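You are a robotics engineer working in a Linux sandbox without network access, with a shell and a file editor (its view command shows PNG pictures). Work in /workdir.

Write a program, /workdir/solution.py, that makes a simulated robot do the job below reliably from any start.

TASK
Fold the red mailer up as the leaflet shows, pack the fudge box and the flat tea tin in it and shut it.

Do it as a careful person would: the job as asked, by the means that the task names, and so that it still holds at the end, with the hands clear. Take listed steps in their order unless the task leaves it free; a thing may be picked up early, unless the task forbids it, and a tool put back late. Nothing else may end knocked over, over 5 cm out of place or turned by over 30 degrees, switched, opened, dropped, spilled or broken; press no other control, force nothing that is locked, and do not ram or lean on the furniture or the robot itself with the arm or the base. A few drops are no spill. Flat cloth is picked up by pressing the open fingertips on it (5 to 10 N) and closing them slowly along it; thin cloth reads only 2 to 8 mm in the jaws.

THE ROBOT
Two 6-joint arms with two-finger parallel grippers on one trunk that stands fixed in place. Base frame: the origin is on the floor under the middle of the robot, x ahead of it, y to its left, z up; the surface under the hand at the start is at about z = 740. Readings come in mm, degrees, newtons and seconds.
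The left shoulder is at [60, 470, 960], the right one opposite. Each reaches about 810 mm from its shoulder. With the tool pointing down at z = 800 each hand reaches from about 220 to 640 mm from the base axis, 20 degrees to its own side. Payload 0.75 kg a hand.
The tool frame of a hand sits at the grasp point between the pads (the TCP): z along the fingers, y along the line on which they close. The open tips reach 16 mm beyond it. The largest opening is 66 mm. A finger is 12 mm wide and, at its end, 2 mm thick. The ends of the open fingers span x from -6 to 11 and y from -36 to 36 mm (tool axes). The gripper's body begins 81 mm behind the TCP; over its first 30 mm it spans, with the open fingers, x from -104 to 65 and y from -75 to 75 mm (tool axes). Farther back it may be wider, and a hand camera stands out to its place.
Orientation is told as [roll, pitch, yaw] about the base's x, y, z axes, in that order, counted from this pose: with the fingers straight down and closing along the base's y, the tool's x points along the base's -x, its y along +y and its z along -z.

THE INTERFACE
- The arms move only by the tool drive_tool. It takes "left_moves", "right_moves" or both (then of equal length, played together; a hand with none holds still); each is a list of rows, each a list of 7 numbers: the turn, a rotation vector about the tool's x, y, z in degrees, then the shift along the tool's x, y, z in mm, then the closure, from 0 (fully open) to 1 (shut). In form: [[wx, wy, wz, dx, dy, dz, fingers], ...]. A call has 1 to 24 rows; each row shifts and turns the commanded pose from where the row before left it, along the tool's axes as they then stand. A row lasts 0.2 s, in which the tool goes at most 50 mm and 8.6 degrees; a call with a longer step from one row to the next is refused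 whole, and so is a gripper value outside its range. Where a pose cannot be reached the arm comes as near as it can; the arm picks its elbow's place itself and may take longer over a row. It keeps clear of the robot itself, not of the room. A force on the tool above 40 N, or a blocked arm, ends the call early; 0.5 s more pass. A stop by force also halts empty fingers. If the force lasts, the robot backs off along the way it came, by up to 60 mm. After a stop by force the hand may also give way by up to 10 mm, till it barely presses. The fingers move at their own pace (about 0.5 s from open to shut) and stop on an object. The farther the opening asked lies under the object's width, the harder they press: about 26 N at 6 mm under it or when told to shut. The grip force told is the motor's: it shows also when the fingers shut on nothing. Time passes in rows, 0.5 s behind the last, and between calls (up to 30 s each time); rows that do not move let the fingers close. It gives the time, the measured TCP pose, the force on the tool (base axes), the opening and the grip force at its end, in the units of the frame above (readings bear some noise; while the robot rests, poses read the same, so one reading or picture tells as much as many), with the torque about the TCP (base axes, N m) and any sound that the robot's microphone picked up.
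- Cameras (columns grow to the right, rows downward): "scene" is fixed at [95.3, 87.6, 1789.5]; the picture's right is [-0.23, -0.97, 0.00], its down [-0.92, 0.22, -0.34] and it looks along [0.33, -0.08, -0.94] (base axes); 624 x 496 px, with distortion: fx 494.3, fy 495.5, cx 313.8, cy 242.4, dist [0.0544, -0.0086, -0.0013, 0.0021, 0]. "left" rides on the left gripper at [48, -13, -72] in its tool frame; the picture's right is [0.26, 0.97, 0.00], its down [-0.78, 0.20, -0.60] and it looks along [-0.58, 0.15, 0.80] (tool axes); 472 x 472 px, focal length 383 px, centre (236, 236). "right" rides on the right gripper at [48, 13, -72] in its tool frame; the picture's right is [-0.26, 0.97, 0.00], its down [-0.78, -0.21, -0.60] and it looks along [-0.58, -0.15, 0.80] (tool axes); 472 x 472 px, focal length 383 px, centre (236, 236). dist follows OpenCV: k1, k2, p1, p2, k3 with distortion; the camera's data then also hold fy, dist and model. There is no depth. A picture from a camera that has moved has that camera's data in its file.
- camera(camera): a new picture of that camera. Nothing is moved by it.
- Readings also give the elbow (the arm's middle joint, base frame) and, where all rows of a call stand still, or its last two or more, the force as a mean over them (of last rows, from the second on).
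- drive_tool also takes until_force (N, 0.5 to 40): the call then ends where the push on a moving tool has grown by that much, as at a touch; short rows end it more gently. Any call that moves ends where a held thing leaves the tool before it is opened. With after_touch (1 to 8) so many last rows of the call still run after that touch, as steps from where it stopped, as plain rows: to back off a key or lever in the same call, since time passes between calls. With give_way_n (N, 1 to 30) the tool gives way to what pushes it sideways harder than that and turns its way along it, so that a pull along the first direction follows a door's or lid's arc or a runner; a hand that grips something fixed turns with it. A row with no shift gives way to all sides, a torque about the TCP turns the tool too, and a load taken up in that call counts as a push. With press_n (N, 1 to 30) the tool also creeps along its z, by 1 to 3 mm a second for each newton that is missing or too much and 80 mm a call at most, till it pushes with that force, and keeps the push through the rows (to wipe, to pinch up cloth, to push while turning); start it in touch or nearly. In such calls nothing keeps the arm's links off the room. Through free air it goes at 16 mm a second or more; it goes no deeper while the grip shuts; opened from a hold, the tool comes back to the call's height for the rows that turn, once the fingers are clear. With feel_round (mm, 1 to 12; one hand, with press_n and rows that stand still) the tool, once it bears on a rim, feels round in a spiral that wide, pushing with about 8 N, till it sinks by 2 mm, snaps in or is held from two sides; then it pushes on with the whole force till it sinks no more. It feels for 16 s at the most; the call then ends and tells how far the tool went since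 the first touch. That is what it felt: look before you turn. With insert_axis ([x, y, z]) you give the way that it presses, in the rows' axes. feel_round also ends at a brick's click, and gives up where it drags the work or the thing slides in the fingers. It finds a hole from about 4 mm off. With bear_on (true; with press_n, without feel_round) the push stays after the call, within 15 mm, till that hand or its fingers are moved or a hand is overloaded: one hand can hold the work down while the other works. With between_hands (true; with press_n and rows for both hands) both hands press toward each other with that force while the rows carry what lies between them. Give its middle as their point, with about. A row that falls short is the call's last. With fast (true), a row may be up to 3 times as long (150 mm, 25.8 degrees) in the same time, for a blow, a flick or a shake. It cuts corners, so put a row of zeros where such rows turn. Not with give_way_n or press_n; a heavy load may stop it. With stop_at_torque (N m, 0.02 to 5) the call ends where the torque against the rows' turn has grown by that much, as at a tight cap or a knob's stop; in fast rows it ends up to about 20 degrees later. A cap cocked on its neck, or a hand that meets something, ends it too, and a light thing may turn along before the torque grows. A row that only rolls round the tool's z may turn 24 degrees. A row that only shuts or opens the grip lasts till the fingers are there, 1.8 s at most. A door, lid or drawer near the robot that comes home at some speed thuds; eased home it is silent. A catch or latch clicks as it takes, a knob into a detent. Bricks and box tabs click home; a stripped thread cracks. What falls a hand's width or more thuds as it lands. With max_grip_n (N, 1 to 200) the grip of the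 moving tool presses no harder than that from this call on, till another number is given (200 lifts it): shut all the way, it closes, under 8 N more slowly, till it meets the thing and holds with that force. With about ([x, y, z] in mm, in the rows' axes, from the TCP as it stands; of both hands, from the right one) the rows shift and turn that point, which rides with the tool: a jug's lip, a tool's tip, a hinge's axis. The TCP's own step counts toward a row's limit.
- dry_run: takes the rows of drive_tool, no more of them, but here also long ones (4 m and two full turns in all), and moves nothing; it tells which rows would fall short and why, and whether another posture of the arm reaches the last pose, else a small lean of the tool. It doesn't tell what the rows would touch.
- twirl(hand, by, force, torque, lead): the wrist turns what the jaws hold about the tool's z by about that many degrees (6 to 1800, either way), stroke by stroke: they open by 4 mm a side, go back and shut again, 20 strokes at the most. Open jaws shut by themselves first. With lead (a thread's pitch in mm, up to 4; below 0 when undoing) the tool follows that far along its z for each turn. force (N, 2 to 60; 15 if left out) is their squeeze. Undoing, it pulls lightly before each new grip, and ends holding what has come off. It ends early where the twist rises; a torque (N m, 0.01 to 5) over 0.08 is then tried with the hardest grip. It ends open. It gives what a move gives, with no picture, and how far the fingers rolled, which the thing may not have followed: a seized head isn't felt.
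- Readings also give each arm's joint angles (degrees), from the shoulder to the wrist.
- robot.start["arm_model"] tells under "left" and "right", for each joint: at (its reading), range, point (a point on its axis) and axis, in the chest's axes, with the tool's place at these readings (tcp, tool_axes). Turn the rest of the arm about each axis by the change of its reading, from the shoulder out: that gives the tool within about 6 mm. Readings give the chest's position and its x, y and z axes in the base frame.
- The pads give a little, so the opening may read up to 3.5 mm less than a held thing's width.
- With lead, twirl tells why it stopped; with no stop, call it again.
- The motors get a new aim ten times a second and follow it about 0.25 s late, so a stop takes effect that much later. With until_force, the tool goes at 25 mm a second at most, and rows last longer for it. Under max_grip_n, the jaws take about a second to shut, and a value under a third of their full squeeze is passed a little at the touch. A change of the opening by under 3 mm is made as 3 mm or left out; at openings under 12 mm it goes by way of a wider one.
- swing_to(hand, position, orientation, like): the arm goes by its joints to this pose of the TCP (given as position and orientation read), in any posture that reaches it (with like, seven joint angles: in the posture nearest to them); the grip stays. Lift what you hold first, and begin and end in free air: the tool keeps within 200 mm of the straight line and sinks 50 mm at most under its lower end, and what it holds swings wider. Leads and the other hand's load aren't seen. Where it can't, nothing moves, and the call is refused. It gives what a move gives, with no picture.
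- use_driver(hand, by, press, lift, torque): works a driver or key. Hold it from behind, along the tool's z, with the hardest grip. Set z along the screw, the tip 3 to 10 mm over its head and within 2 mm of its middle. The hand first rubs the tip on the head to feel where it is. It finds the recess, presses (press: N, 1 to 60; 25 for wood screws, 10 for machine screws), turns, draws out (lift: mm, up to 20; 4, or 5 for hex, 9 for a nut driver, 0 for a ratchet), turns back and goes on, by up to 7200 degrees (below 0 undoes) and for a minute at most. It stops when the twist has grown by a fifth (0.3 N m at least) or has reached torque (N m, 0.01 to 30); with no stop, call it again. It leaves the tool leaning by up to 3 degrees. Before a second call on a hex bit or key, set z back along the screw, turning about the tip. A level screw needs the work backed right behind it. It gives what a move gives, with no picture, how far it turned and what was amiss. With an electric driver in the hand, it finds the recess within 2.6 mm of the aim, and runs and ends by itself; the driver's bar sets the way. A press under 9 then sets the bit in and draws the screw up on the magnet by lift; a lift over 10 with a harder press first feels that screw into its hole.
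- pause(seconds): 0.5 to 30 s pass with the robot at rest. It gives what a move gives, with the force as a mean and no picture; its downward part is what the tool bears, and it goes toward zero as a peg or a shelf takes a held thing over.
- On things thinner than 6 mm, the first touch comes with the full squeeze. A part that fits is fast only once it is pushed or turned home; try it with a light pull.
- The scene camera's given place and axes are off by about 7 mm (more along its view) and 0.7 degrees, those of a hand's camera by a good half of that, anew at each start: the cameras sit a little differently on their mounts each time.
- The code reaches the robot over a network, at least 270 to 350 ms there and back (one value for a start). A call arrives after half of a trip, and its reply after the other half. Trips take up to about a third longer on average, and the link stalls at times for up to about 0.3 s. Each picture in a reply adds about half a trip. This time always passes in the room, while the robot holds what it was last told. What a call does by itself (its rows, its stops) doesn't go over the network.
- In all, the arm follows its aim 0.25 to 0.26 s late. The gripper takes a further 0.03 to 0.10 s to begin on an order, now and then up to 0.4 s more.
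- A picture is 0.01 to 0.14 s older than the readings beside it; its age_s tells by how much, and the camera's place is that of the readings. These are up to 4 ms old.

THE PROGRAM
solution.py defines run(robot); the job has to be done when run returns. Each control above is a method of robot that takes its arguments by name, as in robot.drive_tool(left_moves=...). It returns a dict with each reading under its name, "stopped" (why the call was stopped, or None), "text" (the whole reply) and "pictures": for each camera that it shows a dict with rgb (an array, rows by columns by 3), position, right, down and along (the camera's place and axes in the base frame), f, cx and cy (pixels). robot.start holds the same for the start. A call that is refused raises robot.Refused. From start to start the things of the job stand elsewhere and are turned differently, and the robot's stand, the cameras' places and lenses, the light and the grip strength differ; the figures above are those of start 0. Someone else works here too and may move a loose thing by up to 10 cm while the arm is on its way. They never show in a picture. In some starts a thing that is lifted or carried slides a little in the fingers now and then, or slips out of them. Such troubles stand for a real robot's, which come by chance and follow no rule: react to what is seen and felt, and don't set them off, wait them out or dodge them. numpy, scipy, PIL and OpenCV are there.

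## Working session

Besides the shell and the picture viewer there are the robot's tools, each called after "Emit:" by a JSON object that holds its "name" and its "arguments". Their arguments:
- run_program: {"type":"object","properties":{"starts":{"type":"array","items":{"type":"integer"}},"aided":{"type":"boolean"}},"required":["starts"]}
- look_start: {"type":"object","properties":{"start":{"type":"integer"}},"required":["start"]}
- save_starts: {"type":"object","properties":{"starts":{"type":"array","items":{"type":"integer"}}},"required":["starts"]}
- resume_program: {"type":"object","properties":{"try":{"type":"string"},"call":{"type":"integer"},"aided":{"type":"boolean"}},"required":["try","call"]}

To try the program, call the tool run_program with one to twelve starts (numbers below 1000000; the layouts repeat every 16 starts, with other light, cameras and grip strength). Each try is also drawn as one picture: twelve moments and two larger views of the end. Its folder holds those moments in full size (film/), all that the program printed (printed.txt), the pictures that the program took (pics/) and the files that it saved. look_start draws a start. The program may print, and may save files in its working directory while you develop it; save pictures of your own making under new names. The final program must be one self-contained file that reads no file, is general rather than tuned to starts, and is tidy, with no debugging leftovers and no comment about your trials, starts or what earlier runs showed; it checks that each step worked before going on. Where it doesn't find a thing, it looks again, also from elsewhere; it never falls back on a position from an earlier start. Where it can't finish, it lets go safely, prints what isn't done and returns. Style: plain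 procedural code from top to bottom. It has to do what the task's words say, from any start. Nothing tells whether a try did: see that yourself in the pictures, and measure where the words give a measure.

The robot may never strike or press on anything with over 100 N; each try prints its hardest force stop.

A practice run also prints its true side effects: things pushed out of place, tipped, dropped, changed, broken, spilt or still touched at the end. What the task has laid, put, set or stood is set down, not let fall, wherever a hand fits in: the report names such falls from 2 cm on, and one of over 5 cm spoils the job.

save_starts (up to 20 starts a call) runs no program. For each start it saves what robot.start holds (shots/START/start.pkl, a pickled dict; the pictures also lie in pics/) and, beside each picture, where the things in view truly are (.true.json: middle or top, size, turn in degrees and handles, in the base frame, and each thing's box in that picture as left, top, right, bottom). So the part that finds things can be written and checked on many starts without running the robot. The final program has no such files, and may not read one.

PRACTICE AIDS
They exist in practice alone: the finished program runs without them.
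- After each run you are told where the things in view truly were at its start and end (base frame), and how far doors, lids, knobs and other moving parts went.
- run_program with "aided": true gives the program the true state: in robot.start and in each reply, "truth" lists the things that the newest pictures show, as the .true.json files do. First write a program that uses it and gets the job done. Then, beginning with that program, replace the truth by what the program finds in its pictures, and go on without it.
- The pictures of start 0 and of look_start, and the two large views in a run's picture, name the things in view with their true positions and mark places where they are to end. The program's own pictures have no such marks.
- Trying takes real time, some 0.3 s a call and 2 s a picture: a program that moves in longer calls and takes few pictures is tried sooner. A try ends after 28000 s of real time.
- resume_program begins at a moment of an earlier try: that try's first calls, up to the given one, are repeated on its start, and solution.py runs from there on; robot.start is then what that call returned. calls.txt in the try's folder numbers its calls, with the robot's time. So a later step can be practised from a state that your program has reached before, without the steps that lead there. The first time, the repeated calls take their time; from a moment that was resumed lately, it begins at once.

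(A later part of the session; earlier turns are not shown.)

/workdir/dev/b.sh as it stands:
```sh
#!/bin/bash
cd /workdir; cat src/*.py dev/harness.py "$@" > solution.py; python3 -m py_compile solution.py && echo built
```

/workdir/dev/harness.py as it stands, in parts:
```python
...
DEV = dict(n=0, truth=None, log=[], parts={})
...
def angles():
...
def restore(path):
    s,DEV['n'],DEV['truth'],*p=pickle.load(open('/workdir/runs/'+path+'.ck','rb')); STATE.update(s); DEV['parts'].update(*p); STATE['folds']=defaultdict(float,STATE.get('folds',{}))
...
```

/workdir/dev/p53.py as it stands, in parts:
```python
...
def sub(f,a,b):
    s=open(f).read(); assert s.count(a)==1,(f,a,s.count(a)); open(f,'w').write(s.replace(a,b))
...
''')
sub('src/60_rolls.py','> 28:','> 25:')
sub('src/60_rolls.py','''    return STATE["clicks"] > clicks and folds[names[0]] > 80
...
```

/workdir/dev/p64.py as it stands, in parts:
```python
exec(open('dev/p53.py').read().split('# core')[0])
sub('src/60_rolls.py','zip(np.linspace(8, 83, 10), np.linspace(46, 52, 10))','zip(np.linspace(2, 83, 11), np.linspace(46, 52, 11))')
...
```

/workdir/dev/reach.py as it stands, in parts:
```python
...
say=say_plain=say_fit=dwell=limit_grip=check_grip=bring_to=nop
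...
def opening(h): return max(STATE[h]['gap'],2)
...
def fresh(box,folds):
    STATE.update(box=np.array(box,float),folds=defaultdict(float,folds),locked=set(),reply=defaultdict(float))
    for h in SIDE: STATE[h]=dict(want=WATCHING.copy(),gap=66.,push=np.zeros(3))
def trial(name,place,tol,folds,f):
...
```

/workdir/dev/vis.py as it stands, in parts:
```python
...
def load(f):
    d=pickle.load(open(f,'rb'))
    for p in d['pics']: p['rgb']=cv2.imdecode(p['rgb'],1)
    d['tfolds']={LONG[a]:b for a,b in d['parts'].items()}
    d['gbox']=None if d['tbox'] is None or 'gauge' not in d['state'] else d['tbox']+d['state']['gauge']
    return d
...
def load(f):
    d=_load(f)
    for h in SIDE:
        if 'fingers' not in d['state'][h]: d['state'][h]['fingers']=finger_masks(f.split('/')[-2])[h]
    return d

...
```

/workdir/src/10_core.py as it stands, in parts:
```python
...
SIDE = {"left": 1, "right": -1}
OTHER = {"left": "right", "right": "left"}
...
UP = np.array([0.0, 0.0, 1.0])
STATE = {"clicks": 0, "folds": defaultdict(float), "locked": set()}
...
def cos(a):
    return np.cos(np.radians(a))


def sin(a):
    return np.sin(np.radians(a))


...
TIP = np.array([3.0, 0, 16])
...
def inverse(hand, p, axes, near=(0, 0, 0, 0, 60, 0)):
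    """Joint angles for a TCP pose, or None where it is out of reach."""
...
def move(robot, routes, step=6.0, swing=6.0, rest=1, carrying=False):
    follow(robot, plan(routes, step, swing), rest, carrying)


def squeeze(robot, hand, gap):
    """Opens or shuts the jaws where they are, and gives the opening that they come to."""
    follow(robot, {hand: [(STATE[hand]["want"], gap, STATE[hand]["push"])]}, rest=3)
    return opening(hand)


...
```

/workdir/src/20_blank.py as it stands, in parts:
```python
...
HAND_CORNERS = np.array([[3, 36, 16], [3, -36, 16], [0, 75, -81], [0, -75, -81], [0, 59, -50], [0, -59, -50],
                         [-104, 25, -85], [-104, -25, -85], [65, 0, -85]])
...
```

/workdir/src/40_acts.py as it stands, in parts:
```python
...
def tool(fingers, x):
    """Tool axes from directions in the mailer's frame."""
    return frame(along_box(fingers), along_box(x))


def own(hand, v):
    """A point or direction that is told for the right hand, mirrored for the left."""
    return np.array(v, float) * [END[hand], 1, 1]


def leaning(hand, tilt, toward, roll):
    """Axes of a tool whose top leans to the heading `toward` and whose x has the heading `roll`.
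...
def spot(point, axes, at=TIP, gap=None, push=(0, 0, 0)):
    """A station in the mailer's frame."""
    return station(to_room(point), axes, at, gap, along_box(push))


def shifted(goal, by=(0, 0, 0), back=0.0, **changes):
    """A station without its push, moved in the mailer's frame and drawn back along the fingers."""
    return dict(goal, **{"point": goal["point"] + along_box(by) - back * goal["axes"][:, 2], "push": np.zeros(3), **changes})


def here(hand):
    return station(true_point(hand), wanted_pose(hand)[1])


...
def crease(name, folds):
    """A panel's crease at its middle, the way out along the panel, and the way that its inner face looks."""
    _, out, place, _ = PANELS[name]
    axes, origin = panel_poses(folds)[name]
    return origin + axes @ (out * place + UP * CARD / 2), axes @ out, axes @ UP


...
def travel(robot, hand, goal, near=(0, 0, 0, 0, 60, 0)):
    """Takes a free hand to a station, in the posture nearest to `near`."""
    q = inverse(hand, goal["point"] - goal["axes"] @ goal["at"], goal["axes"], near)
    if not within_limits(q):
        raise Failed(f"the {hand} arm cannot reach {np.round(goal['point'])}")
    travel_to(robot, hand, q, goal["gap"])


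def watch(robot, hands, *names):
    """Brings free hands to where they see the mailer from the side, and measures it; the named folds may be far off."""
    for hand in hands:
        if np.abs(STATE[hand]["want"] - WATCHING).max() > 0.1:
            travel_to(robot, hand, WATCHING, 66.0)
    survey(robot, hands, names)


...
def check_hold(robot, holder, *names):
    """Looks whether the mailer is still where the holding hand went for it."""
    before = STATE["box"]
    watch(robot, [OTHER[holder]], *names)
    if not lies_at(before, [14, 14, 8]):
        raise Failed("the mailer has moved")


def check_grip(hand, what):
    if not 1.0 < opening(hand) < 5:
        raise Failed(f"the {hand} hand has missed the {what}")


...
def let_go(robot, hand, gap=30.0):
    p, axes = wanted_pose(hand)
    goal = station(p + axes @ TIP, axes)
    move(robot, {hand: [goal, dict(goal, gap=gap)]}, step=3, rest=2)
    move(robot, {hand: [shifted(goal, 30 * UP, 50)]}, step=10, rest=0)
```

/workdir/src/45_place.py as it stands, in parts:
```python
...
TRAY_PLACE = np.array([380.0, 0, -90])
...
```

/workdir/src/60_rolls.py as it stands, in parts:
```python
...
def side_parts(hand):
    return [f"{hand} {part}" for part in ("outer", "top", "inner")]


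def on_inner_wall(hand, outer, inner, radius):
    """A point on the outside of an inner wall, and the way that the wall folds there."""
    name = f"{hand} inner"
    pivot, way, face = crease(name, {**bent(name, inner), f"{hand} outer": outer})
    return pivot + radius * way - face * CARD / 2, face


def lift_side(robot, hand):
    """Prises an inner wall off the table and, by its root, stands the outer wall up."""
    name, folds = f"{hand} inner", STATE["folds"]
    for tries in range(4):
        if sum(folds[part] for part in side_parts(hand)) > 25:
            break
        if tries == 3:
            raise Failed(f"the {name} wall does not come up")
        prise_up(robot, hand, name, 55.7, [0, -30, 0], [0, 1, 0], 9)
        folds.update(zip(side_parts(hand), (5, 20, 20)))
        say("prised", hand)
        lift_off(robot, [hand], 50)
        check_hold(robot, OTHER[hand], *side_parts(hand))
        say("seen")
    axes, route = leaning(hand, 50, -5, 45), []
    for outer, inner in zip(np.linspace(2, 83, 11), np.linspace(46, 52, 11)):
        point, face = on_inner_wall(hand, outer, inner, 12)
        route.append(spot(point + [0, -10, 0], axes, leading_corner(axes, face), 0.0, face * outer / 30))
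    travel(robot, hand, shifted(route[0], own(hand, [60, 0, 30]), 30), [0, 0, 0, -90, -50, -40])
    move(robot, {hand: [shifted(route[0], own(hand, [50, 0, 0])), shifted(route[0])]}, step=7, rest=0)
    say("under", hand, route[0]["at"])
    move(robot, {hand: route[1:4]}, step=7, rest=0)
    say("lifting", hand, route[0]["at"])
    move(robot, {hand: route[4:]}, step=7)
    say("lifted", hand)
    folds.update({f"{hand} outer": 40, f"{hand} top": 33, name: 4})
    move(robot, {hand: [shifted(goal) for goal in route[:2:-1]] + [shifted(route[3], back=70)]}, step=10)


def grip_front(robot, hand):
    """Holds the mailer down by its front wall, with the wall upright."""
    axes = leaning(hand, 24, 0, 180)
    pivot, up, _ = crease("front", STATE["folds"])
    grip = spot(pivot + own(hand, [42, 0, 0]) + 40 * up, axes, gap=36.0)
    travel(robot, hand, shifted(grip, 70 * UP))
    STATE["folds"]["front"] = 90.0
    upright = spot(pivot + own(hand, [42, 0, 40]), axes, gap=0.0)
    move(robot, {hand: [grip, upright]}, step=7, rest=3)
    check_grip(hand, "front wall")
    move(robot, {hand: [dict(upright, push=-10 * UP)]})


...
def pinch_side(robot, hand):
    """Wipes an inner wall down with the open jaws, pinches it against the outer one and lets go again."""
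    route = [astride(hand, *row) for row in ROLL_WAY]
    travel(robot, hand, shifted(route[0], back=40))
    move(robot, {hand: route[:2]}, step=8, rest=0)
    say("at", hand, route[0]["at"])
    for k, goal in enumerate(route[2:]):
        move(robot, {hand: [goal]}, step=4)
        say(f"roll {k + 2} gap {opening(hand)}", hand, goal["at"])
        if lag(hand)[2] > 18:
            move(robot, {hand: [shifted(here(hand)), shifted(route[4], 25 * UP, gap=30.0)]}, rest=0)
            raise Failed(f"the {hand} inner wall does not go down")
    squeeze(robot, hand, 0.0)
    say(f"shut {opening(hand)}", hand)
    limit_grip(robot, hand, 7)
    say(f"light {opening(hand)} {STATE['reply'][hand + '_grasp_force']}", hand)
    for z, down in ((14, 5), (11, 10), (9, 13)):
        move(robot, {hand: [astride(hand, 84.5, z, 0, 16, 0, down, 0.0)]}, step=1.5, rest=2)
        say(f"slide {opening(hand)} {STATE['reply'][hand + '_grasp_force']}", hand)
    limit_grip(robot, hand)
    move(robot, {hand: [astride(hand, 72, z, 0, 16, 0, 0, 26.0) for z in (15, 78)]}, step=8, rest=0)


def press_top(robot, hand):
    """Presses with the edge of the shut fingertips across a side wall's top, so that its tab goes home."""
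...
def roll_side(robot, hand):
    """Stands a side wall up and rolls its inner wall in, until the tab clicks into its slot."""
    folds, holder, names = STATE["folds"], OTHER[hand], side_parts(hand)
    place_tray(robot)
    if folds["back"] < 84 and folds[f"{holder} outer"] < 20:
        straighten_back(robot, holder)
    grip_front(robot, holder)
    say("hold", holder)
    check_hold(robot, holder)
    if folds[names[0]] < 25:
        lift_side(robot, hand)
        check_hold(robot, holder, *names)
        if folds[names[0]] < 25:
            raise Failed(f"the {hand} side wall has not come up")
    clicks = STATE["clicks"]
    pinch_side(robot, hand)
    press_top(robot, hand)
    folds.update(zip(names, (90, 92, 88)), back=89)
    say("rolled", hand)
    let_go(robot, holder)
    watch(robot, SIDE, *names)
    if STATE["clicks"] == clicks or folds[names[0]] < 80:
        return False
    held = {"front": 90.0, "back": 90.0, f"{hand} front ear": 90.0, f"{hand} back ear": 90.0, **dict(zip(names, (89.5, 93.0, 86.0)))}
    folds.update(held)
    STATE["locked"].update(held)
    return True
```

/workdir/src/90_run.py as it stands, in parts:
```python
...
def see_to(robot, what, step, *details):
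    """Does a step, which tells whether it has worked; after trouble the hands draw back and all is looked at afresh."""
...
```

```bash
cd /workdir; cp -r src src_064; cat > dev/p65.py <<'EOF'
exec(open('dev/p53.py').read().split('# core')[0])
s=open('src/60_rolls.py').read()
a=s.index('def on_inner_wall'); b=s.index('def lift_side')
s=s[:a]+'''def inner_grip(hand, folds, slope, gap=None, down=0.0):
    """The jaws on an inner wall's free end, with the fingers at `slope` to the table."""
    pivot, way, _ = crease(f"{hand} inner", folds)
    axes = tool(own(hand, [-cos(slope), 0, -sin(slope)]), [0, 1, 0])
    return spot(pivot + [0, -12, 0] + 45 * way, axes, TIP - 12 * UP, gap, -down * UP)


def side_at(hand, outer, slope, gap=None, down=0.0):
    """The grip on an inner wall when that is at `slope` to the table and its outer wall at the given angle."""
    return inner_grip(hand, dict(zip(side_parts(hand), (outer, (slope - outer) / 2, (slope - outer) / 2))), slope, gap, down)


'''+s[b:]
a=s.index('    axes, route = leaning(hand, 50, -5, 45), []'); b=s.index('def grip_front')
s=s[:a]+'''    start, slope = folds[names[0]], max(sum(folds[part] for part in names), 55)
    grip = inner_grip(hand, folds, slope, 28.0)
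    travel(robot, hand, shifted(grip, 25 * UP, 50))
    move(robot, {hand: [shifted(grip, back=40), grip]}, step=7)
    say("around", hand, grip["at"])
    squeeze(robot, hand, 0.0)
    say(f"grip {opening(hand)}", hand, grip["at"])
    check_grip(hand, "inner wall")
    way = zip(np.linspace(start, 88, 11), np.linspace(slope, 100, 11))
    move(robot, {hand: [side_at(hand, *angles, down=angles[0] / 30) for angles in way]}, step=6, rest=2)
    say("lifted", hand, grip["at"])
    folds.update(zip(names, (42, 30, 4)))
    grip = side_at(hand, 45, 78, 24.0)
    move(robot, {hand: [side_at(hand, 75, 93), side_at(hand, 60, 85), side_at(hand, 45, 78), grip]}, step=7, rest=2)
    say("back", hand, grip["at"])
    move(robot, {hand: [shifted(grip, back=45)]}, step=10, rest=0)


'''+s[b:]
s=s.replace('''    """Prises an inner wall off the table and, by its root, stands the outer wall up."""
    name, folds = f"{hand} inner", STATE["folds"]
''','''    """Prises an inner wall off the table, takes it and stands the outer wall up by it."""
    names, folds = side_parts(hand), STATE["folds"]
''')
a=s.index('def lift_side'); b=s.index('def grip_front')
t=s[a:b].replace('for part in side_parts(hand)','for part in names').replace('zip(side_parts(hand),','zip(names,').replace('*side_parts(hand))','*names)').replace('the {name} wall','the {hand} inner wall').replace('hand, name, 55.7','hand, names[2], 55.7')
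open('src/60_rolls.py','w').write(s[:a]+t+s[b:])
EOF
python3 dev/p65.py; cat >> dev/harness.py <<'EOF'
def auto_restore(robot,paths):
    def d(path):
        r=pickle.load(open('/workdir/runs/'+path+'.ck','rb'))[0]['reply']
        return sum(np.abs(np.array(r[h+'_position'])-robot.start[h+'_position']).sum() for h in SIDE)
    path=min(paths,key=d); print('restoring',path,round(d(path),1)); restore(path); return path
EOF
cat > dev/e.py <<'EOF'
def main(robot):
    DEV['terse']=1
    cases={'063_start32/402':'left','063_start40/272':'right','063_start43/309':'right','063_start38/330':'left'}
    h=cases[auto_restore(robot,cases)]; names=side_parts(h)
    lift_side(robot,h); check_hold(robot,OTHER[h],*names)
    if STATE['folds'][names[0]]>25:
        pinch_side(robot,h); press_top(robot,h)
EOF
dev/b.sh dev/e.py; sed -n '/^def lift_side/,/^def grip_front/p' src/60_rolls.py; cat dev/reach.py | head -60
```

```text
built
def lift_side(robot, hand):
    """Prises an inner wall off the table, takes it and stands the outer wall up by it."""
    names, folds = side_parts(hand), STATE["folds"]
    for tries in range(4):
        if sum(folds[part] for part in names) > 25:
            break
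        if tries == 3:
            raise Failed(f"the {hand} inner wall does not come up")
        prise_up(robot, hand, names[2], 55.7, [0, -30, 0], [0, 1, 0], 9)
        folds.update(zip(names, (5, 20, 20)))
        say("prised", hand)
        lift_off(robot, [hand], 50)
        check_hold(robot, OTHER[hand], *names)
        say("seen")
    start, slope = folds[names[0]], max(sum(folds[part] for part in names), 55)
    grip = inner_grip(hand, folds, slope, 28.0)
    travel(robot, hand, shifted(grip, 25 * UP, 50))
    move(robot, {hand: [shifted(grip, back=40), grip]}, step=7)
    say("around", hand, grip["at"])
    squeeze(robot, hand, 0.0)
    say(f"grip {opening(hand)}", hand, grip["at"])
    check_grip(hand, "inner wall")
    way = zip(np.linspace(start, 88, 11), np.linspace(slope, 100, 11))
    move(robot, {hand: [side_at(hand, *angles, down=angles[0] / 30) for angles in way]}, step=6, rest=2)
    say("lifted", hand, grip["at"])
    folds.update(zip(names, (42, 30, 4)))
    grip = side_at(hand, 45, 78, 24.0)
    move(robot, {hand: [side_at(hand, 75, 93), side_at(hand, 60, 85), side_at(hand, 45, 78), grip]}, step=7, rest=2)
    say("back", hand, grip["at"])
    move(robot, {hand: [shifted(grip, back=45)]}, step=10, rest=0)


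def grip_front(robot, hand):
"""joint-limit and platform margins of every step at the ends of the place tolerances"""
import glob,itertools,copy,sys
exec(''.join(open(f).read() for f in sorted(glob.glob('/workdir/src/*.py'))))
np.set_printoptions(precision=0,suppress=True)
W={}
def nop(*a,**k): pass
say=say_plain=say_fit=dwell=limit_grip=check_grip=bring_to=nop
def survey(*a): STATE['clicks']+=1
def follow(robot,paths,rest=1,carrying=False):
    for h,path in paths.items():
        for q,g,p in path:
            m=np.minimum(q-LIMITS[:,0],LIMITS[:,1]-q); j=m.argmin(); W['j']=min(W.get('j',(99,)),(round(m[j]),h[0],int(j)))
            p_,ax=forward(h,q); c=p_+HAND_CORNERS@ax.T; W['p']=min(W.get('p',(99,)),(round(np.maximum(c[:,0]-185,c[:,2]-833).min()),h[0])); W['x']=max(W.get('x',0),round(c[:,0].max()))
        STATE[h].update(want=q,gap=g,push=p)
def swing_to(robot,h,q): STATE[h]['want']=q
def true_pose(h): return wanted_pose(h)
def opening(h): return max(STATE[h]['gap'],2)
def force_on(h): return np.zeros(3)
def fresh(box,folds):
    STATE.update(box=np.array(box,float),folds=defaultdict(float,folds),locked=set(),reply=defaultdict(float))
    for h in SIDE: STATE[h]=dict(want=WATCHING.copy(),gap=66.,push=np.zeros(3))
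def trial(name,place,tol,folds,f):
    out={}; bad=[]
    for s in itertools.product((-1,1),repeat=3):
        W.clear(); fresh(place+np.array(s)*tol,folds)
        try: f()
        except Failed as e: bad.append((s,str(e)))
        for k in 'jp': out[k]=min(out.get(k,((99,),)),(W[k],s))
        out['x']=max(out.get('x',0),W['x'])
    print(name,tol,out,bad)
if __name__=='__main__':
    for tol in ([8,14,6],[14,20,9]):
        trial('front',BLANK_PLACE,tol,{},lambda:raise_wall(None,'front'))
        trial('back',BLANK_PLACE,tol,{'front':87},lambda:raise_wall(None,'back'))
    F={'front':84,'back':83}
    for tol in ([12,17,4],[20,25,9]):
        for h in SIDE:
            trial('ears '+h,TRAY_PLACE,tol,F,lambda:fold_ears(None,h))
            trial('roll '+h,TRAY_PLACE,tol,F,lambda:roll_side(None,h))
            trial('flaps '+h,TRAY_PLACE,tol,{'front':90,'back':90},lambda:fold_flaps(None,h))
        trial('lid',TRAY_PLACE,tol,{'front':90,'back':90,'lid':50,'tuck':56},lambda:shut_lid(None,'left'))
```

Emit:
{"name": "resume_program", "arguments": {"try": "063_start32", "call": 402, "aided": true}}

```text
start 32: the program ran to its end; ended at 1132 s after 5 calls; force stops 0; side effects: gift mailer front is still touched; gift mailer left inner is still touched; picture: runs/065_start32/film.png
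truly, at the start (base frame, mm): red mailer middle [405.0, -6.0, 741.0], turned 131.0 degrees; fudge box middle [398.0, 407.0, 748.0], turned -116.0 degrees; red mailer inside top [402.0, -9.0, 743.0], turned 131.0 degrees; flat tea tin middle [391.0, -290.0, 748.0], turned 57.0 degrees; red mailer lid middle [285.0, -110.0, 741.0], turned to -0.0 degrees (shut 90.0, open 0.0); red mailer left lid wing middle [348.0, -185.0, 741.0], turned to 0.0 degrees (shut 90.0, open 0.0); red mailer back wall middle [344.0, -59.0, 741.0], turned to -0.0 degrees (shut 90.0, open 0.0); red mailer tuck flap middle [228.0, -159.0, 741.0], turned to -0.0 degrees (shut 90.0, open 0.0); red mailer left back ear middle [416.0, -139.0, 741.0], turned to 0.0 degrees (shut 90.0, open 0.0); red mailer right inner wall middle [287.0, 131.0, 741.0], turned to -0.0 degrees (shut 90.0, open 0.0); red mailer right wall top middle [307.0, 107.0, 741.0], turned to -0.0 degrees (shut 90.0, open 0.0); red mailer right outer wall middle [328.0, 83.0, 741.0], turned to -0.0 degrees (shut 90.0, open 0.0); red mailer right front ear middle [395.0, 127.0, 741.0], turned to -0.0 degrees (shut 90.0, open 0.0); red mailer right lid wing middle [220.0, -36.0, 741.0], turned to 0.0 degrees (shut 90.0, open 0.0); red mailer left outer wall middle [482.0, -95.0, 741.0], turned to -0.0 degrees (shut 90.0, open 0.0); red mailer right back ear middle [275.0, 24.0, 741.0], turned to 0.0 degrees (shut 90.0, open 0.0)
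truly, at the end (base frame, mm): red mailer middle [380.0, -7.0, 741.0], turned -92.0 degrees; fudge box middle [398.0, 407.0, 748.0], turned -116.0 degrees; red mailer inside top [384.0, -7.0, 743.0], turned -92.0 degrees; flat tea tin middle [384.0, -392.0, 748.0], turned 42.0 degrees; red mailer left inner wall middle [386.0, 165.0, 763.0], turned to 48.9 degrees (shut 90.0, open 0.0); red mailer right front ear middle [349.0, -91.0, 769.0], turned to 89.4 degrees (shut 90.0, open 0.0); red mailer left wall top middle [385.0, 143.0, 741.0], turned to -0.4 degrees (shut 90.0, open 0.0); red mailer front wall middle [329.0, -5.0, 770.0], turned to 90.2 degrees (shut 90.0, open 0.0); red mailer right inner wall middle [378.0, -88.0, 771.0], turned to 84.6 degrees (shut 90.0, open 0.0); red mailer right wall top middle [378.0, -92.0, 799.0], turned to 94.7 degrees (shut 90.0, open 0.0); red mailer right outer wall middle [378.0, -95.0, 771.0], turned to 89.5 degrees (shut 90.0, open 0.0); red mailer left outer wall middle [384.0, 111.0, 741.0], turned to -0.1 degrees (shut 90.0, open 0.0); red mailer right back ear middle [407.0, -93.0, 770.0], turned to 89.4 degrees (shut 90.0, open 0.0); red mailer left front ear middle [354.0, 80.0, 769.0], turned to 88.1 degrees (shut 90.0, open 0.0); red mailer left back ear middle [413.0, 79.0, 770.0], turned to 85.3 degrees (shut 90.0, open 0.0); red mailer back wall middle [432.0, -8.0, 771.0], turned to 88.8 degrees (shut 90.0, open 0.0)
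truly, parts that move: red mailer lid turns from 90 (shut) to 0 (open) degrees: -0 at the start, -0.1 to -0 on the way, -0.1 at the end; red mailer left lid wing turns from 90 (shut) to 0 (open) degrees: 0 at the start, 0 to 0.2 on the way, 0.2 at the end; red mailer back wall turns from 90 (shut) to 0 (open) degrees: -0 at the start, -0 to 88.8 on the way, 88.8 at the end; red mailer tuck flap turns from 90 (shut) to 0 (open) degrees: -0 at the start, -0 to 0.3 on the way, 0.3 at the end; red mailer left back ear turns from 90 (shut) to 0 (open) degrees: 0 at the start, 0 to 85.3 on the way, 85.3 at the end; red mailer right inner wall turns from 90 (shut) to 0 (open) degrees: -0 at the start, -0 to 84.6 on the way, 84.6 at the end; red mailer right wall top turns from 90 (shut) to 0 (open) degrees: -0 at the start, -0 to 94.8 on the way, 94.7 at the end; red mailer right outer wall turns from 90 (shut) to 0 (open) degrees: -0 at the start, -0 to 89.5 on the way, 89.5 at the end
restoring 063_start32/402 0.6
[406 1130s] around l:[-183.7  -12.2   36.6] e[ 1.  -0.2 -3.5] F[-2. -3.  2.] | B=89 F=90 Lin=48 box 380 -7 742 yaw -92 tilt 0
[407 1131s] grip 2.9 l:[-182.8  -11.7   36.9] e[ 2.   0.3 -3.1] F[-2. -4.  7.] | B=89 F=90 Lin=49 box 380 -7 741 yaw -92 tilt 0
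FAILED the left arm cannot reach [370. 166. 808.]
```

```bash
cd /workdir; cat > dev/r2.py <<'EOF'
exec(open('dev/reach.py').read().split("if __name__")[0])
def g(hand,outer,slope,slant,flip=1):
    folds=dict(zip(side_parts(hand),(outer,(slope-outer)/2,(slope-outer)/2)))
    pivot,way,_=crease(f"{hand} inner",folds)
    d=own(hand,[-cos(slope),0,-sin(slope)])*cos(slant)+np.array([0,1,0])*sin(slant)
    return spot(pivot+[0,-12,0]+45*way,tool(d,[0,flip,0]),TIP-12*UP)
for h in SIDE:
  for slant in (0,15,30,-15):
    print(h,slant)
    fresh(TRAY_PLACE,{}); q=np.array([0,0,0,0,60,0])
    for o,s in zip(np.linspace(0,88,5),np.linspace(55,100,5)):
        G=g(h,o,s,slant); p=G['point']-G['axes']@G['at']; q=inverse(h,p,G['axes'],q); c=p+HAND_CORNERS@G['axes'].T
        print('  ',o,s,q,round(np.maximum(c[:,0]-185,c[:,2]-833).min()),round(c[:,2].min()))
EOF
python3 dev/r2.py
```

```text
left 0
   0.0 55.0 [  30.   27.  120. -112.  -33.  -29.] 76 751
   22.0 66.25 [  36.   23.  114. -145.  -34.    8.] 76 784
   44.0 77.5 [  43.   24.  103. -167.  -45.   34.] 80 812
   66.0 88.75 [  49.   30.   88. -179.  -61.   49.] 102 833
   88.0 100.0 [ 54.  40.  69. 174. -79.  56.] 101 833
left 15
   0.0 55.0 [ 35.  24. 130. -68. -19. -68.] 57 751
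   22.0 66.25 [  42.   19.  123. -148.  -13.   16.] 57 784
   44.0 77.5 [  48.   19.  112.   -6.   29. -125.] 57 813
   66.0 88.75 [  54.   25.   98.  -15.   48. -116.] 71 834
   88.0 100.0 [  59.   35.   80.  -20.   67. -114.] 71 833
left 30
   0.0 55.0 [  43.   25.  136.   -3.  -25. -124.] 46 752
   22.0 66.25 [  49.   19.  130. -121.   10.   -6.] 46 785
   44.0 77.5 [ 55.  19. 119. -52.  23. -77.] 46 814
   66.0 88.75 [ 60.  23. 106. -40.  41. -91.] 46 835
   88.0 100.0 [ 64.  32.  90. -37.  59. -99.] 46 834
left -15
   0.0 55.0 [ 27.  33. 109.  52.  51. 163.] 103 751
   22.0 66.25 [  32.   30.  103.   35.   54. -174.] 103 784
   44.0 77.5 [  38.   31.   92.   21.   63. -154.] 104 813
   66.0 88.75 [  44.   37.   77.   12.   76. -139.] 126 834
   88.0 100.0 [  50.   48.   56.    5.   93. -129.] 125 833
right 0
   0.0 55.0 [  30.   27.  120. -112.  -33.  -29.] 76 751
   22.0 66.25 [  36.   23.  114. -145.  -34.    8.] 76 784
   44.0 77.5 [  43.   24.  103. -167.  -45.   34.] 80 812
   66.0 88.75 [  49.   30.   88. -179.  -61.   49.] 102 833
   88.0 100.0 [ 54.  40.  69. 174. -79.  56.] 101 833
right 15
   0.0 55.0 [ 35.  24. 130. -68. -19. -68.] 57 751
   22.0 66.25 [  42.   19.  123. -148.  -13.   16.] 57 784
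   44.0 77.5 [  48.   19.  112.   -6.   29. -125.] 57 813
   66.0 88.75 [  54.   25.   98.  -15.   48. -116.] 71 834
   88.0 100.0 [  59.   35.   80.  -20.   67. -114.] 71 833
right 30
   0.0 55.0 [  43.   25.  136.   -3.  -25. -124.] 46 752
   22.0 66.25 [  49.   19.  130. -121.   10.   -6.] 46 785
   44.0 77.5 [ 55.  19. 119. -52.  23. -77.] 46 814
   66.0 88.75 [ 60.  23. 106. -40.  41. -91.] 46 835
   88.0 100.0 [ 64.  32.  90. -37.  59. -99.] 46 834
right -15
   0.0 55.0 [ 27.  33. 109.  52.  51. 163.] 103 751
   22.0 66.25 [  32.   30.  103.   35.   54. -174.] 103 784
   44.0 77.5 [  38.   31.   92.   21.   63. -154.] 104 813
   66.0 88.75 [  44.   37.   77.   12.   76. -139.] 126 834
   88.0 100.0 [  50.   48.   56.    5.   93. -129.] 125 833
```

```bash
cd /workdir; cat > dev/p66.py <<'EOF'
exec(open('dev/p53.py').read().split('# core')[0])
f='src/60_rolls.py'
sub(f,'''    axes = tool(own(hand, [-cos(slope), 0, -sin(slope)]), [0, 1, 0])
    return spot(pivot + [0, -12, 0] + 45 * way''','''    axes = tool(own(hand, [-cos(slope), 0.14, -sin(slope)]), [0, -1, 0])
    return spot(pivot + [0, -14, 0] + 45 * way''')
sub(f,'np.linspace(slope, 100, 11)','np.linspace(slope, 97, 11)')
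sub(f,'''[side_at(hand, 75, 93), side_at(hand, 60, 85), side_at(hand, 45, 78), grip]}, step=7, rest=2)''','''[side_at(hand, *angles) for angles in ((74, 98), (60, 100), (45, 102), (45, 78))] + [grip]}, step=7, rest=2)''')
EOF
python3 dev/p66.py; dev/b.sh dev/e.py; sed -i 's/^def nop/def nop/' dev/reach.py; cat > dev/r2.py <<'EOF'
exec(open('dev/reach.py').read().split("if __name__")[0])
for tol in ([12,17,4],[20,25,9]):
  for h in SIDE:
    trial('lift '+h,TRAY_PLACE,tol,{},lambda:lift_side(None,h))
EOF
python3 dev/r2.py
```

```text
built
lift left [12, 17, 4] {'j': ((18, 'l', 5), (1, 1, -1)), 'p': ((30, 'l'), (-1, -1, 1)), 'x': 524} []
lift right [12, 17, 4] {'j': ((18, 'r', 5), (1, -1, 1)), 'p': ((30, 'r'), (-1, -1, -1)), 'x': 524} []
lift left [20, 25, 9] {'j': ((10, 'l', 5), (1, 1, -1)), 'p': ((7, 'l'), (-1, -1, 1)), 'x': 535} []
lift right [20, 25, 9] {'j': ((10, 'r', 5), (1, -1, 1)), 'p': ((7, 'r'), (-1, -1, -1)), 'x': 535} []
```

Emit:
{"name": "resume_program", "arguments": {"try": "063_start32", "call": 402, "aided": true}}

```text
start 32: the program ran to its end; ended at 1201 s after 35 calls; force stops 0; side effects: gift mailer front is still touched; picture: runs/066_start32/film.png
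truly, at the start (base frame, mm): red mailer middle [405.0, -6.0, 741.0], turned 131.0 degrees; fudge box middle [398.0, 407.0, 748.0], turned -116.0 degrees; red mailer inside top [402.0, -9.0, 743.0], turned 131.0 degrees; flat tea tin middle [391.0, -290.0, 748.0], turned 57.0 degrees; red mailer lid middle [285.0, -110.0, 741.0], turned to -0.0 degrees (shut 90.0, open 0.0); red mailer left lid wing middle [348.0, -185.0, 741.0], turned to 0.0 degrees (shut 90.0, open 0.0); red mailer back wall middle [344.0, -59.0, 741.0], turned to -0.0 degrees (shut 90.0, open 0.0); red mailer tuck flap middle [228.0, -159.0, 741.0], turned to -0.0 degrees (shut 90.0, open 0.0); red mailer left back ear middle [416.0, -139.0, 741.0], turned to 0.0 degrees (shut 90.0, open 0.0); red mailer right inner wall middle [287.0, 131.0, 741.0], turned to -0.0 degrees (shut 90.0, open 0.0); red mailer right wall top middle [307.0, 107.0, 741.0], turned to -0.0 degrees (shut 90.0, open 0.0); red mailer right outer wall middle [328.0, 83.0, 741.0], turned to -0.0 degrees (shut 90.0, open 0.0); red mailer right front ear middle [395.0, 127.0, 741.0], turned to -0.0 degrees (shut 90.0, open 0.0); red mailer right lid wing middle [220.0, -36.0, 741.0], turned to 0.0 degrees (shut 90.0, open 0.0); red mailer left outer wall middle [482.0, -95.0, 741.0], turned to -0.0 degrees (shut 90.0, open 0.0); red mailer right back ear middle [275.0, 24.0, 741.0], turned to 0.0 degrees (shut 90.0, open 0.0)
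truly, at the end (base frame, mm): red mailer middle [381.0, -7.0, 741.0], turned -92.0 degrees; fudge box middle [398.0, 407.0, 748.0], turned -116.0 degrees; red mailer inside top [385.0, -7.0, 743.0], turned -92.0 degrees; flat tea tin middle [384.0, -392.0, 748.0], turned 42.0 degrees; red mailer right front ear middle [349.0, -91.0, 769.0], turned to 89.4 degrees (shut 90.0, open 0.0); red mailer front wall middle [329.0, -5.0, 770.0], turned to 90.1 degrees (shut 90.0, open 0.0); red mailer right inner wall middle [378.0, -89.0, 771.0], turned to 84.7 degrees (shut 90.0, open 0.0); red mailer right wall top middle [378.0, -92.0, 799.0], turned to 94.6 degrees (shut 90.0, open 0.0); red mailer right outer wall middle [378.0, -96.0, 771.0], turned to 89.5 degrees (shut 90.0, open 0.0); red mailer left lid wing middle [437.0, 89.0, 850.0], turned to 0.2 degrees (shut 90.0, open 0.0); red mailer left inner wall middle [384.0, 91.0, 802.0], turned to 79.9 degrees (shut 90.0, open 0.0); red mailer right back ear middle [407.0, -93.0, 769.0], turned to 89.4 degrees (shut 90.0, open 0.0); red mailer left wall top middle [385.0, 117.0, 791.0], turned to 31.1 degrees (shut 90.0, open 0.0); red mailer lid middle [434.0, -9.0, 849.0], turned to -0.1 degrees (shut 90.0, open 0.0); red mailer left front ear middle [355.0, 79.0, 769.0], turned to 88.4 degrees (shut 90.0, open 0.0); red mailer left back ear middle [413.0, 78.0, 769.0], turned to 85.7 degrees (shut 90.0, open 0.0)
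truly, parts that move: red mailer lid turns from 90 (shut) to 0 (open) degrees: -0 at the start, -0.1 to -0 on the way, -0.1 at the end; red mailer left lid wing turns from 90 (shut) to 0 (open) degrees: 0 at the start, 0 to 0.2 on the way, 0.2 at the end; red mailer back wall turns from 90 (shut) to 0 (open) degrees: -0 at the start, -0 to 89.1 on the way, 89.1 at the end; red mailer tuck flap turns from 90 (shut) to 0 (open) degrees: -0 at the start, -0 to 0.3 on the way, 0.3 at the end; red mailer left back ear turns from 90 (shut) to 0 (open) degrees: 0 at the start, 0 to 90.2 on the way, 85.7 at the end; red mailer right inner wall turns from 90 (shut) to 0 (open) degrees: -0 at the start, -0 to 84.7 on the way, 84.7 at the end; red mailer right wall top turns from 90 (shut) to 0 (open) degrees: -0 at the start, -0 to 94.8 on the way, 94.6 at the end; red mailer right outer wall turns from 90 (shut) to 0 (open) degrees: -0 at the start, -0 to 89.5 on the way, 89.5 at the end
0
   ~~ 414 agree 0.91 box [381.4  -1.2 -90.9] err [ 0.8 -0.5  0.4] Lout=40(41) Ltop=32 Lin=6
[417 1159s] at l:[-135.4  -23.2   50. ] e[ 0.6  0.8 -3. ] F[-4. -2.  2.] | F=90 Lin=50 Lout=48 box 381 -7 742 yaw -92 tilt 0
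[418 1162s] roll 2 gap 17.7 l:[-112.8  -23.9   62.1] e[ 0.7  0.1 -3.9] F[-1. -1.  0.] | F=90 Lin=48 Lout=70 box 381 -7 742 yaw -92 tilt 0
[419 1164s] roll 3 gap 17.4 l:[-96.7 -23.2  66.4] e[ 0.3  0.8 -4.1] F[-4. -3.  0.] | F=90 Lin=48 box 381 -7 742 yaw -92 tilt 0
[420 1165s] roll 4 gap 16.8 l:[-83.4 -21.7  68.7] e[ 0.6  2.3 -2.3] F[-9. -6.  4.] | F=90 Lin=58 Ltop=11 box 381 -7 741 yaw -92 tilt 0
[421 1167s] roll 5 gap 18.0 l:[-75.7 -22.5  64.1] e[ 1.8  1.5 -2.4] F[-3.  0.  6.] | F=90 Ltop=23 box 381 -7 741 yaw -92 tilt 0
[422 1169s] roll 6 gap 18.6 l:[-73.9 -24.   53.4] e[ 0.6  0.  -6.6] F[-2. -1.  4.] | F=90 Lin=124 Ltop=15 box 381 -8 742 yaw -92 tilt 0
[423 1170s] roll 7 gap 15.9 l:[-74.1 -24.7  48.6] e[ 0.4 -0.7 -5.4] F[1. 2. 6.] | F=90 Lin=135 Ltop=18 box 381 -8 741 yaw -92 tilt 0
[424 1172s] roll 8 gap 16.2 l:[-73.1 -24.5  42.6] e[ 1.4 -2.  -4.4] F[-0. -3.  7.] | F=90 Lin=135 Ltop=22 box 381 -7 741 yaw -92 tilt 0
[425 1174s] roll 9 gap 23.5 l:[-67.3 -19.   30. ] e[ 1.7 -1.5 -3. ] F[-2. -3.  3.] | F=90 Lin=137 Ltop=19 box 381 -7 741 yaw -92 tilt 0
[426 1176s] roll 10 gap 25.5 l:[-63.8  -9.6  16.1] e[1.2 2.  0.1] F[-2. -1.  4.] | B=89 F=90 Lin=134 Ltop=25 box 381 -8 741 yaw -92 tilt 0
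[427 1178s] roll 11 gap 11.3 l:[-82.8  -9.4  16. ] e[ 1.7  2.2 -0. ] F[ 2.  1. -0.] | F=90 Lin=126 Ltop=50 box 381 -8 741 yaw -92 tilt 0
[428 1180s] shut 8.4 l:[-84.3  -9.4  15.9] e[ 0.2  2.2 -0.1] F[ 2.  2. -1.] | F=90 Lin=122 Ltop=58 box 381 -8 742 yaw -92 tilt 0
[429 1182s] light 8.7 8.7 l:[-84.4  -9.7  15.7] e[ 0.1  1.9 -0.3] F[ 3.  2. -2.] | F=90 Lin=120 Ltop=59 box 381 -8 742 yaw -92 tilt 0
[430 1184s] slide 8.7 7.2 l:[-84.2  -8.9  13.1] e[ 0.3  2.  -0.9] F[-6. -5. 13.] | F=90 Lin=119 Ltop=60 box 381 -8 741 yaw -92 tilt 0
[431 1186s] slide 9.0 7.7 l:[-84.2  -7.5  10.1] e[ 0.3  2.4 -0.9] F[-3. -2. 18.] | B=89 F=90 Lin=119 Ltop=61 box 381 -8 741 yaw -92 tilt 0
[432 1188s] slide 9.0 7.2 l:[-84.3  -6.4   7.7] e[ 0.2  2.8 -1.3] F[-2. -2. 20.] | B=89 F=90 Lin=119 Ltop=61 box 381 -8 741 yaw -92 tilt 0
[435 1195s] above l:[-81.3  -5.7  68.4] e[-0.3  0.3 -3.6] F[ 0. -0.  2.] | F=90 Lin=80 Lout=52 Ltop=34 box 381 -7 742 yaw -92 tilt 0
[436 1198s] pressed l:[-80.   -4.8  61.8] e[ 1.   1.2 -0.2] F[ 2. -2. 28.] | F=90 Lout=52 Ltop=31 box 381 -7 741 yaw -92 tilt 0
```

```bash
cd /workdir; cat runs/066_start32/log.txt | head -7 | cut -c1-200; for d in runs/063_start3[2689] runs/063_start4[03]; do echo $d; grep -E "\] (at|roll [0-9]+|shut [0-9]|light|slide|above l|above r|pressed) |click" $d/log.txt | head -19 | sed -E 's/ (r|l):\[[^]]*\] e\[[^]]*\]//; s/ box .*yaw.*//' | sed -E 's/(B|F|Lbe|Lfe|Rbe|Rfe|LID|TUCK)=[-0-9]+ ?//g; s/^\[[0-9]+ [0-9]+s\]//; s/gap [0-9.]+//; s/F\[[^]]*\]//; s/ +\| +/:/'| tr '\n' ';' | tr -s ' '; echo; done
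```

```text
[405 1123s] around l:[-183.7  -13.5   35.9] e[ 1.1  0.5 -4.1] F[-1. -2.  2.] | B=89 F=90 Lin=48 box 380 -7 742 yaw -92 tilt 0
[406 1125s] grip 3.2 l:[-182.4  -13.1   36.7] e[ 2.3  0.9 -3.3] F[-4. -5. 10.] | B=89 F=90 Lin=49 box 380 -7 742 yaw -92 tilt 0
[408 1133s] lifted l:[-85.7 -13.  110.8] e[-1.4  1.  -0.3] F[-5. -3.  8.] | F=90 Lin=23 Lout=82 box 381 -7 741 yaw -92 tilt 0
[409 1138s] back l:[-142.5  -13.2   89.9] e[-0.7  0.8 -2.7] F[ 2.  2. -1.] | F=90 Lin=39 Lout=41 box 381 -7 742 yaw -92 tilt 0
   ~~ 414 agree 0.91 box [381.4  -1.2 -90.9] err [ 0.8 -0.5  0.4] Lout=40(41) Ltop=32 Lin=6
[417 1159s] at l:[-135.4  -23.2   50. ] e[ 0.6  0.8 -3. ] F[-4. -2.  2.] | F=90 Lin=50 Lout=48 box 381 -7 742 yaw -92 tilt 0
[418 1162s] roll 2 gap 17.7 l:[-112.8  -23.9   62.1] e[ 0.7  0.1 -3.9] F[-1. -1.  0.] | F=90 Lin=48 Lout=70 box 381 -7 742 yaw -92 tilt 0
runs/063_start32
 at:Rin=35 Rout=50 Rtop=9; roll 2:Rin=34 Rout=69 Rtop=9; roll 3:Rin=33 Rout=82 Rtop=9; roll 4:Rin=36 Rout=90 Rtop=16; roll 5:Rin=40 Rout=91 Rtop=67; roll 6:Rin=51 Rout=90 Rtop=79; roll 7:Rin=65 Rout=90 Rtop=87; roll 8:Rin=71 Rout=89 Rtop=90; roll 9:Rin=69 Rout=89 Rtop=90; roll 10:Rin=70 Rout=89 Rtop=91; roll 11:Rin=109 Rout=90 Rtop=71; light 8.7 8.5:Rin=109 Rout=90 Rtop=71; ## 360 {'heard': 'click'}; slide 9.3 7.6:Rin=100 Rout=90 Rtop=81; slide 9.0 6.9:Rin=100 Rout=90 Rtop=81; slide 9.0 7.7:Rin=100 Rout=90 Rtop=81; pressed:Rin=84 Rout=90 Rtop=95;
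runs/063_start36
 at:Rin=36 Rout=54 Rtop=2; roll 2:Rin=34 Rout=69; roll 3:Rin=34 Rout=82; roll 4:Rin=38 Rout=90 Rtop=8; roll 5:Rin=45 Rout=91 Rtop=47; roll 6:Rin=51 Rout=90 Rtop=76; roll 7:Rin=56 Rout=89 Rtop=91; roll 8:Rin=69 Rout=89 Rtop=92; roll 9:Rin=70 Rout=89 Rtop=92; roll 10:Rin=70 Rout=89 Rtop=92; roll 11:Rin=111 Rout=90 Rtop=69; light 8.3 24.4:Rin=111 Rout=90 Rtop=69; slide 8.3 25.6:Rin=111 Rout=90 Rtop=69; slide 8.3 24.8:Rin=110 Rout=90 Rtop=70; ## 318 {'heard': 'click'}; slide 9.2 5.5:Rin=100 Rout=90 Rtop=80; pressed:Rin=84 Rout=90 Rtop=95; at:Lin=40 Lout=52 Rin=85 Rout=90 Rtop=95; roll 2:Lin=38 Lout=70 Rin=85 Rout=90 Rtop=95;
runs/063_start38
 at:Rin=35 Rout=52 Rtop=5; roll 2:Rin=34 Rout=68 Rtop=4; roll 3:Rin=34 Rout=80 Rtop=5; roll 4:Rin=36 Rout=90 Rtop=6; roll 5:Rin=58 Rout=90 Rtop=25; roll 6:Rin=58 Rout=90 Rtop=59; roll 7:Rin=58 Rout=88 Rtop=83; roll 8:Rin=70 Rout=89 Rtop=90; roll 9:Rin=67 Rout=89 Rtop=91; roll 10:Rin=70 Rout=89 Rtop=90; roll 11:Rin=111 Rout=90 Rtop=69; light 8.4 16.9:Rin=111 Rout=90 Rtop=69; slide 8.4 16.7:Rin=109 Rout=90 Rtop=70; ## 299 {'heard': 'click'}; slide 8.7 17.1:Rin=99 Rout=90 Rtop=81; slide 8.7 17.2:Rin=98 Rout=90 Rtop=83; pressed:Rin=84 Rout=90 Rtop=95; at:Lin=34 Lout=54 Ltop=2 Rin=85 Rout=90 Rtop=95; roll 2:Lin=32 Lout=69 Rin=85 Rout=90 Rtop=95;
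runs/063_start39
 at:Rin=32 Rout=55 Rtop=5; roll 2:Rin=30 Rout=68 Rtop=5; roll 3:Rin=30 Rout=82 Rtop=5; roll 4:Rin=36 Rout=91 Rtop=13; roll 5:Rin=42 Rout=91 Rtop=52; roll 6:Rin=54 Rout=89 Rtop=82; roll 7:Rin=60 Rout=90 Rtop=88; roll 8:Rin=71 Rout=89 Rtop=91; roll 9:Rin=70 Rout=89 Rtop=90; roll 10:Rin=73 Rout=89 Rtop=91; roll 11:Rin=109 Rout=90 Rtop=71; light 8.8 8.7:Rin=109 Rout=90 Rtop=71; slide 9.0 5.9:Rin=102 Rout=90 Rtop=79; slide 9.2 7.0:Rin=101 Rout=90 Rtop=80; ## 359 {'heard': 'click'}; slide 9.0 6.5:Rin=100 Rout=90 Rtop=80; pressed:Rin=84 Rout=90 Rtop=95; at:Lin=34 Lout=54 Ltop=2 Rin=85 Rout=90 Rtop=95; roll 2:Lin=32 Lout=69 Rin=85 Rout=90 Rtop=95;
runs/063_start40
 at:Rin=11 Rout=52 Rtop=25; roll 2:Rin=10 Rout=66 Rtop=25; roll 3:Rin=10 Rout=80 Rtop=25; roll 4:Rin=10 Rout=90 Rtop=28; roll 5:Rin=14 Rout=90 Rtop=56; roll 6:Rin=15 Rout=90 Rtop=88; roll 7:Rin=25 Rout=90 Rtop=92; roll 8:Rin=67 Rout=90 Rtop=93; roll 9:Rin=67 Rout=89 Rtop=93; roll 10:Rin=68 Rout=89 Rtop=94; roll 11:Rin=110 Rout=90 Rtop=71; light 8.7 11.8:Rin=110 Rout=90 Rtop=71; ## 299 {'heard': 'click'}; slide 8.7 11.7:Rin=100 Rout=90 Rtop=81; slide 8.7 12.3:Rin=99 Rout=90 Rtop=81; slide 8.7 12.2:Rin=99 Rout=90 Rtop=81; pressed:Rin=84 Rout=90 Rtop=95; at:Lin=36 Lout=54 Ltop=2 Rin=84 Rout=90 Rtop=95; roll 2:Lin=34 Lout=71 Rin=84 Rout=90 Rtop=95;
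runs/063_start43
 at:Rin=40 Rout=51 Rtop=3; roll 2:Rin=38 Rout=68 Rtop=3; roll 3:Rin=38 Rout=83 Rtop=3; roll 4:Rin=46 Rout=91 Rtop=12; roll 5:Rin=51 Rout=91 Rtop=45; roll 6:Rin=59 Rout=90 Rtop=66; roll 7:Rin=70 Rout=90 Rtop=78; roll 8:Rin=76 Rout=90 Rtop=85; roll 9:Rin=73 Rout=89 Rtop=85; roll 10:Rin=75 Rout=89 Rtop=87; roll 11:Rin=110 Rout=90 Rtop=70; light 8.6 18.2:Rin=110 Rout=90 Rtop=70; slide 8.6 18.1:Rin=110 Rout=90 Rtop=70; slide 8.6 18.4:Rin=109 Rout=90 Rtop=71; ## 338 {'heard': 'click'}; slide 9.4 7.6:Rin=99 Rout=90 Rtop=81; pressed:Rin=84 Rout=90 Rtop=95; at:Lin=42 Lout=51 Rin=85 Rout=90 Rtop=95; roll 2:Lin=40 Lout=69 Rin=85 Rout=90 Rtop=95;
```

```bash
cd /workdir; cat > dev/e.py <<'EOF'
def main(robot):
    DEV['quiet']=1
    restore('066_start32/436'); h='left'; names=side_parts(h)
    move(robot,{h:[shifted(here(h),60*UP)]})
    STATE['folds'].update(zip(names, (90, 92, 88)), back=89)
    let_go(robot,'right'); watch(robot,SIDE,*names)
    see_to(robot,'roll',roll_side,h)
EOF
dev/b.sh dev/e.py; tail -3 runs/066_start32/calls.txt | cut -c1-150
cat > dev/rl.sh <<'EOF'
#!/bin/bash
# short log of a side roll
grep -vE "^ +\.\." $1/log.txt | sed -E 's/ (r|l):\[[^]]*\] e\[[^]]*\]//; s/ box .*yaw.*//; s/box \[[^]]*\] err \[[^]]*\]//' | sed -E 's/\b(B|F|Lbe|Lfe|Rbe|Rfe|LID|TUCK)=[-0-9]+ ?//g; s/^\[([0-9]+) [0-9]+s\]/\1/; s/gap [0-9.]+//; s/F\[[^]]*\]//; s/ +\| +/:/' | sed -E "s/${2:-XXX}(in|out|top)=[-0-9]+ ?//g" | tr '\n' ';' | tr -s ' '; echo
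EOF
chmod +x dev/rl.sh
```

```text
built
435 1195.4 s drive_tool
436 1197.9 s drive_tool
437 1200.8 s drive_tool
```

Emit:
{"name": "resume_program", "arguments": {"try": "066_start32", "call": 436, "aided": true}}

```text
start 32: the program ran to its end; ended at 1614 s after 153 calls; force stops 0; side effects: gift mailer front is still touched; picture: runs/067_start32/film.png
truly, at the start (base frame, mm): red mailer middle [405.0, -6.0, 741.0], turned 131.0 degrees; fudge box middle [398.0, 407.0, 748.0], turned -116.0 degrees; red mailer inside top [402.0, -9.0, 743.0], turned 131.0 degrees; flat tea tin middle [391.0, -290.0, 748.0], turned 57.0 degrees; red mailer lid middle [285.0, -110.0, 741.0], turned to -0.0 degrees (shut 90.0, open 0.0); red mailer left lid wing middle [348.0, -185.0, 741.0], turned to 0.0 degrees (shut 90.0, open 0.0); red mailer back wall middle [344.0, -59.0, 741.0], turned to -0.0 degrees (shut 90.0, open 0.0); red mailer tuck flap middle [228.0, -159.0, 741.0], turned to -0.0 degrees (shut 90.0, open 0.0); red mailer left back ear middle [416.0, -139.0, 741.0], turned to 0.0 degrees (shut 90.0, open 0.0); red mailer right inner wall middle [287.0, 131.0, 741.0], turned to -0.0 degrees (shut 90.0, open 0.0); red mailer right wall top middle [307.0, 107.0, 741.0], turned to -0.0 degrees (shut 90.0, open 0.0); red mailer right outer wall middle [328.0, 83.0, 741.0], turned to -0.0 degrees (shut 90.0, open 0.0); red mailer right front ear middle [395.0, 127.0, 741.0], turned to -0.0 degrees (shut 90.0, open 0.0); red mailer right lid wing middle [220.0, -36.0, 741.0], turned to 0.0 degrees (shut 90.0, open 0.0); red mailer left outer wall middle [482.0, -95.0, 741.0], turned to -0.0 degrees (shut 90.0, open 0.0); red mailer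 right back ear middle [275.0, 24.0, 741.0], turned to 0.0 degrees (shut 90.0, open 0.0)
truly, at the end (base frame, mm): red mailer middle [372.0, -22.0, 742.0], turned -93.0 degrees; fudge box middle [398.0, 407.0, 748.0], turned -116.0 degrees; red mailer inside top [376.0, -22.0, 743.0], turned -93.0 degrees; flat tea tin middle [384.0, -392.0, 748.0], turned 42.0 degrees; red mailer right front ear middle [339.0, -106.0, 769.0], turned to 89.4 degrees (shut 90.0, open 0.0); red mailer left inner wall middle [377.0, 79.0, 800.0], turned to 79.9 degrees (shut 90.0, open 0.0); red mailer front wall middle [320.0, -20.0, 770.0], turned to 89.9 degrees (shut 90.0, open 0.0); red mailer right wall top middle [368.0, -107.0, 799.0], turned to 94.0 degrees (shut 90.0, open 0.0); red mailer right inner wall middle [368.0, -103.0, 771.0], turned to 85.3 degrees (shut 90.0, open 0.0); red mailer right outer wall middle [368.0, -111.0, 771.0], turned to 89.5 degrees (shut 90.0, open 0.0); red mailer left wall top middle [378.0, 105.0, 788.0], turned to 34.3 degrees (shut 90.0, open 0.0); red mailer left front ear middle [347.0, 65.0, 769.0], turned to 88.4 degrees (shut 90.0, open 0.0); red mailer left lid wing middle [427.0, 73.0, 850.0], turned to 0.2 degrees (shut 90.0, open 0.0); red mailer left outer wall middle [377.0, 86.0, 763.0], turned to 47.9 degrees (shut 90.0, open 0.0); red mailer right back ear middle [396.0, -109.0, 769.0], turned to 89.4 degrees (shut 90.0, open 0.0); red mailer back wall middle [423.0, -25.0, 771.0], turned to 90.4 degrees (shut 90.0, open 0.0)
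truly, parts that move: red mailer lid turns from 90 (shut) to 0 (open) degrees: -0 at the start, -0.1 to 0.2 on the way, -0.1 at the end; red mailer left lid wing turns from 90 (shut) to 0 (open) degrees: 0 at the start, 0 to 0.2 on the way, 0.2 at the end; red mailer back wall turns from 90 (shut) to 0 (open) degrees: -0 at the start, -0 to 91.4 on the way, 90.4 at the end; red mailer tuck flap turns from 90 (shut) to 0 (open) degrees: -0 at the start, -0 to 0.3 on the way, 0.2 at the end; red mailer left back ear turns from 90 (shut) to 0 (open) degrees: 0 at the start, 0 to 128.4 on the way, 86.3 at the end; red mailer right inner wall turns from 90 (shut) to 0 (open) degrees: -0 at the start, -0 to 85.3 on the way, 85.3 at the end; red mailer right wall top turns from 90 (shut) to 0 (open) degrees: -0 at the start, -0 to 95 on the way, 94 at the end; red mailer right outer wall turns from 90 (shut) to 0 (open) degrees: -0 at the start, -0 to 89.6 on the way, 89.5 at the end
Not yet done: roll, since the left inner wall does not go down.
Not yet done: roll, since the left inner wall does not go down.
Not yet done: roll, since the left inner wall does not go down.
Not yet done: roll, since the left inner wall does not go down.
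Not yet done: roll, since the left inner wall does not go down.
FAILED roll has not worked
```

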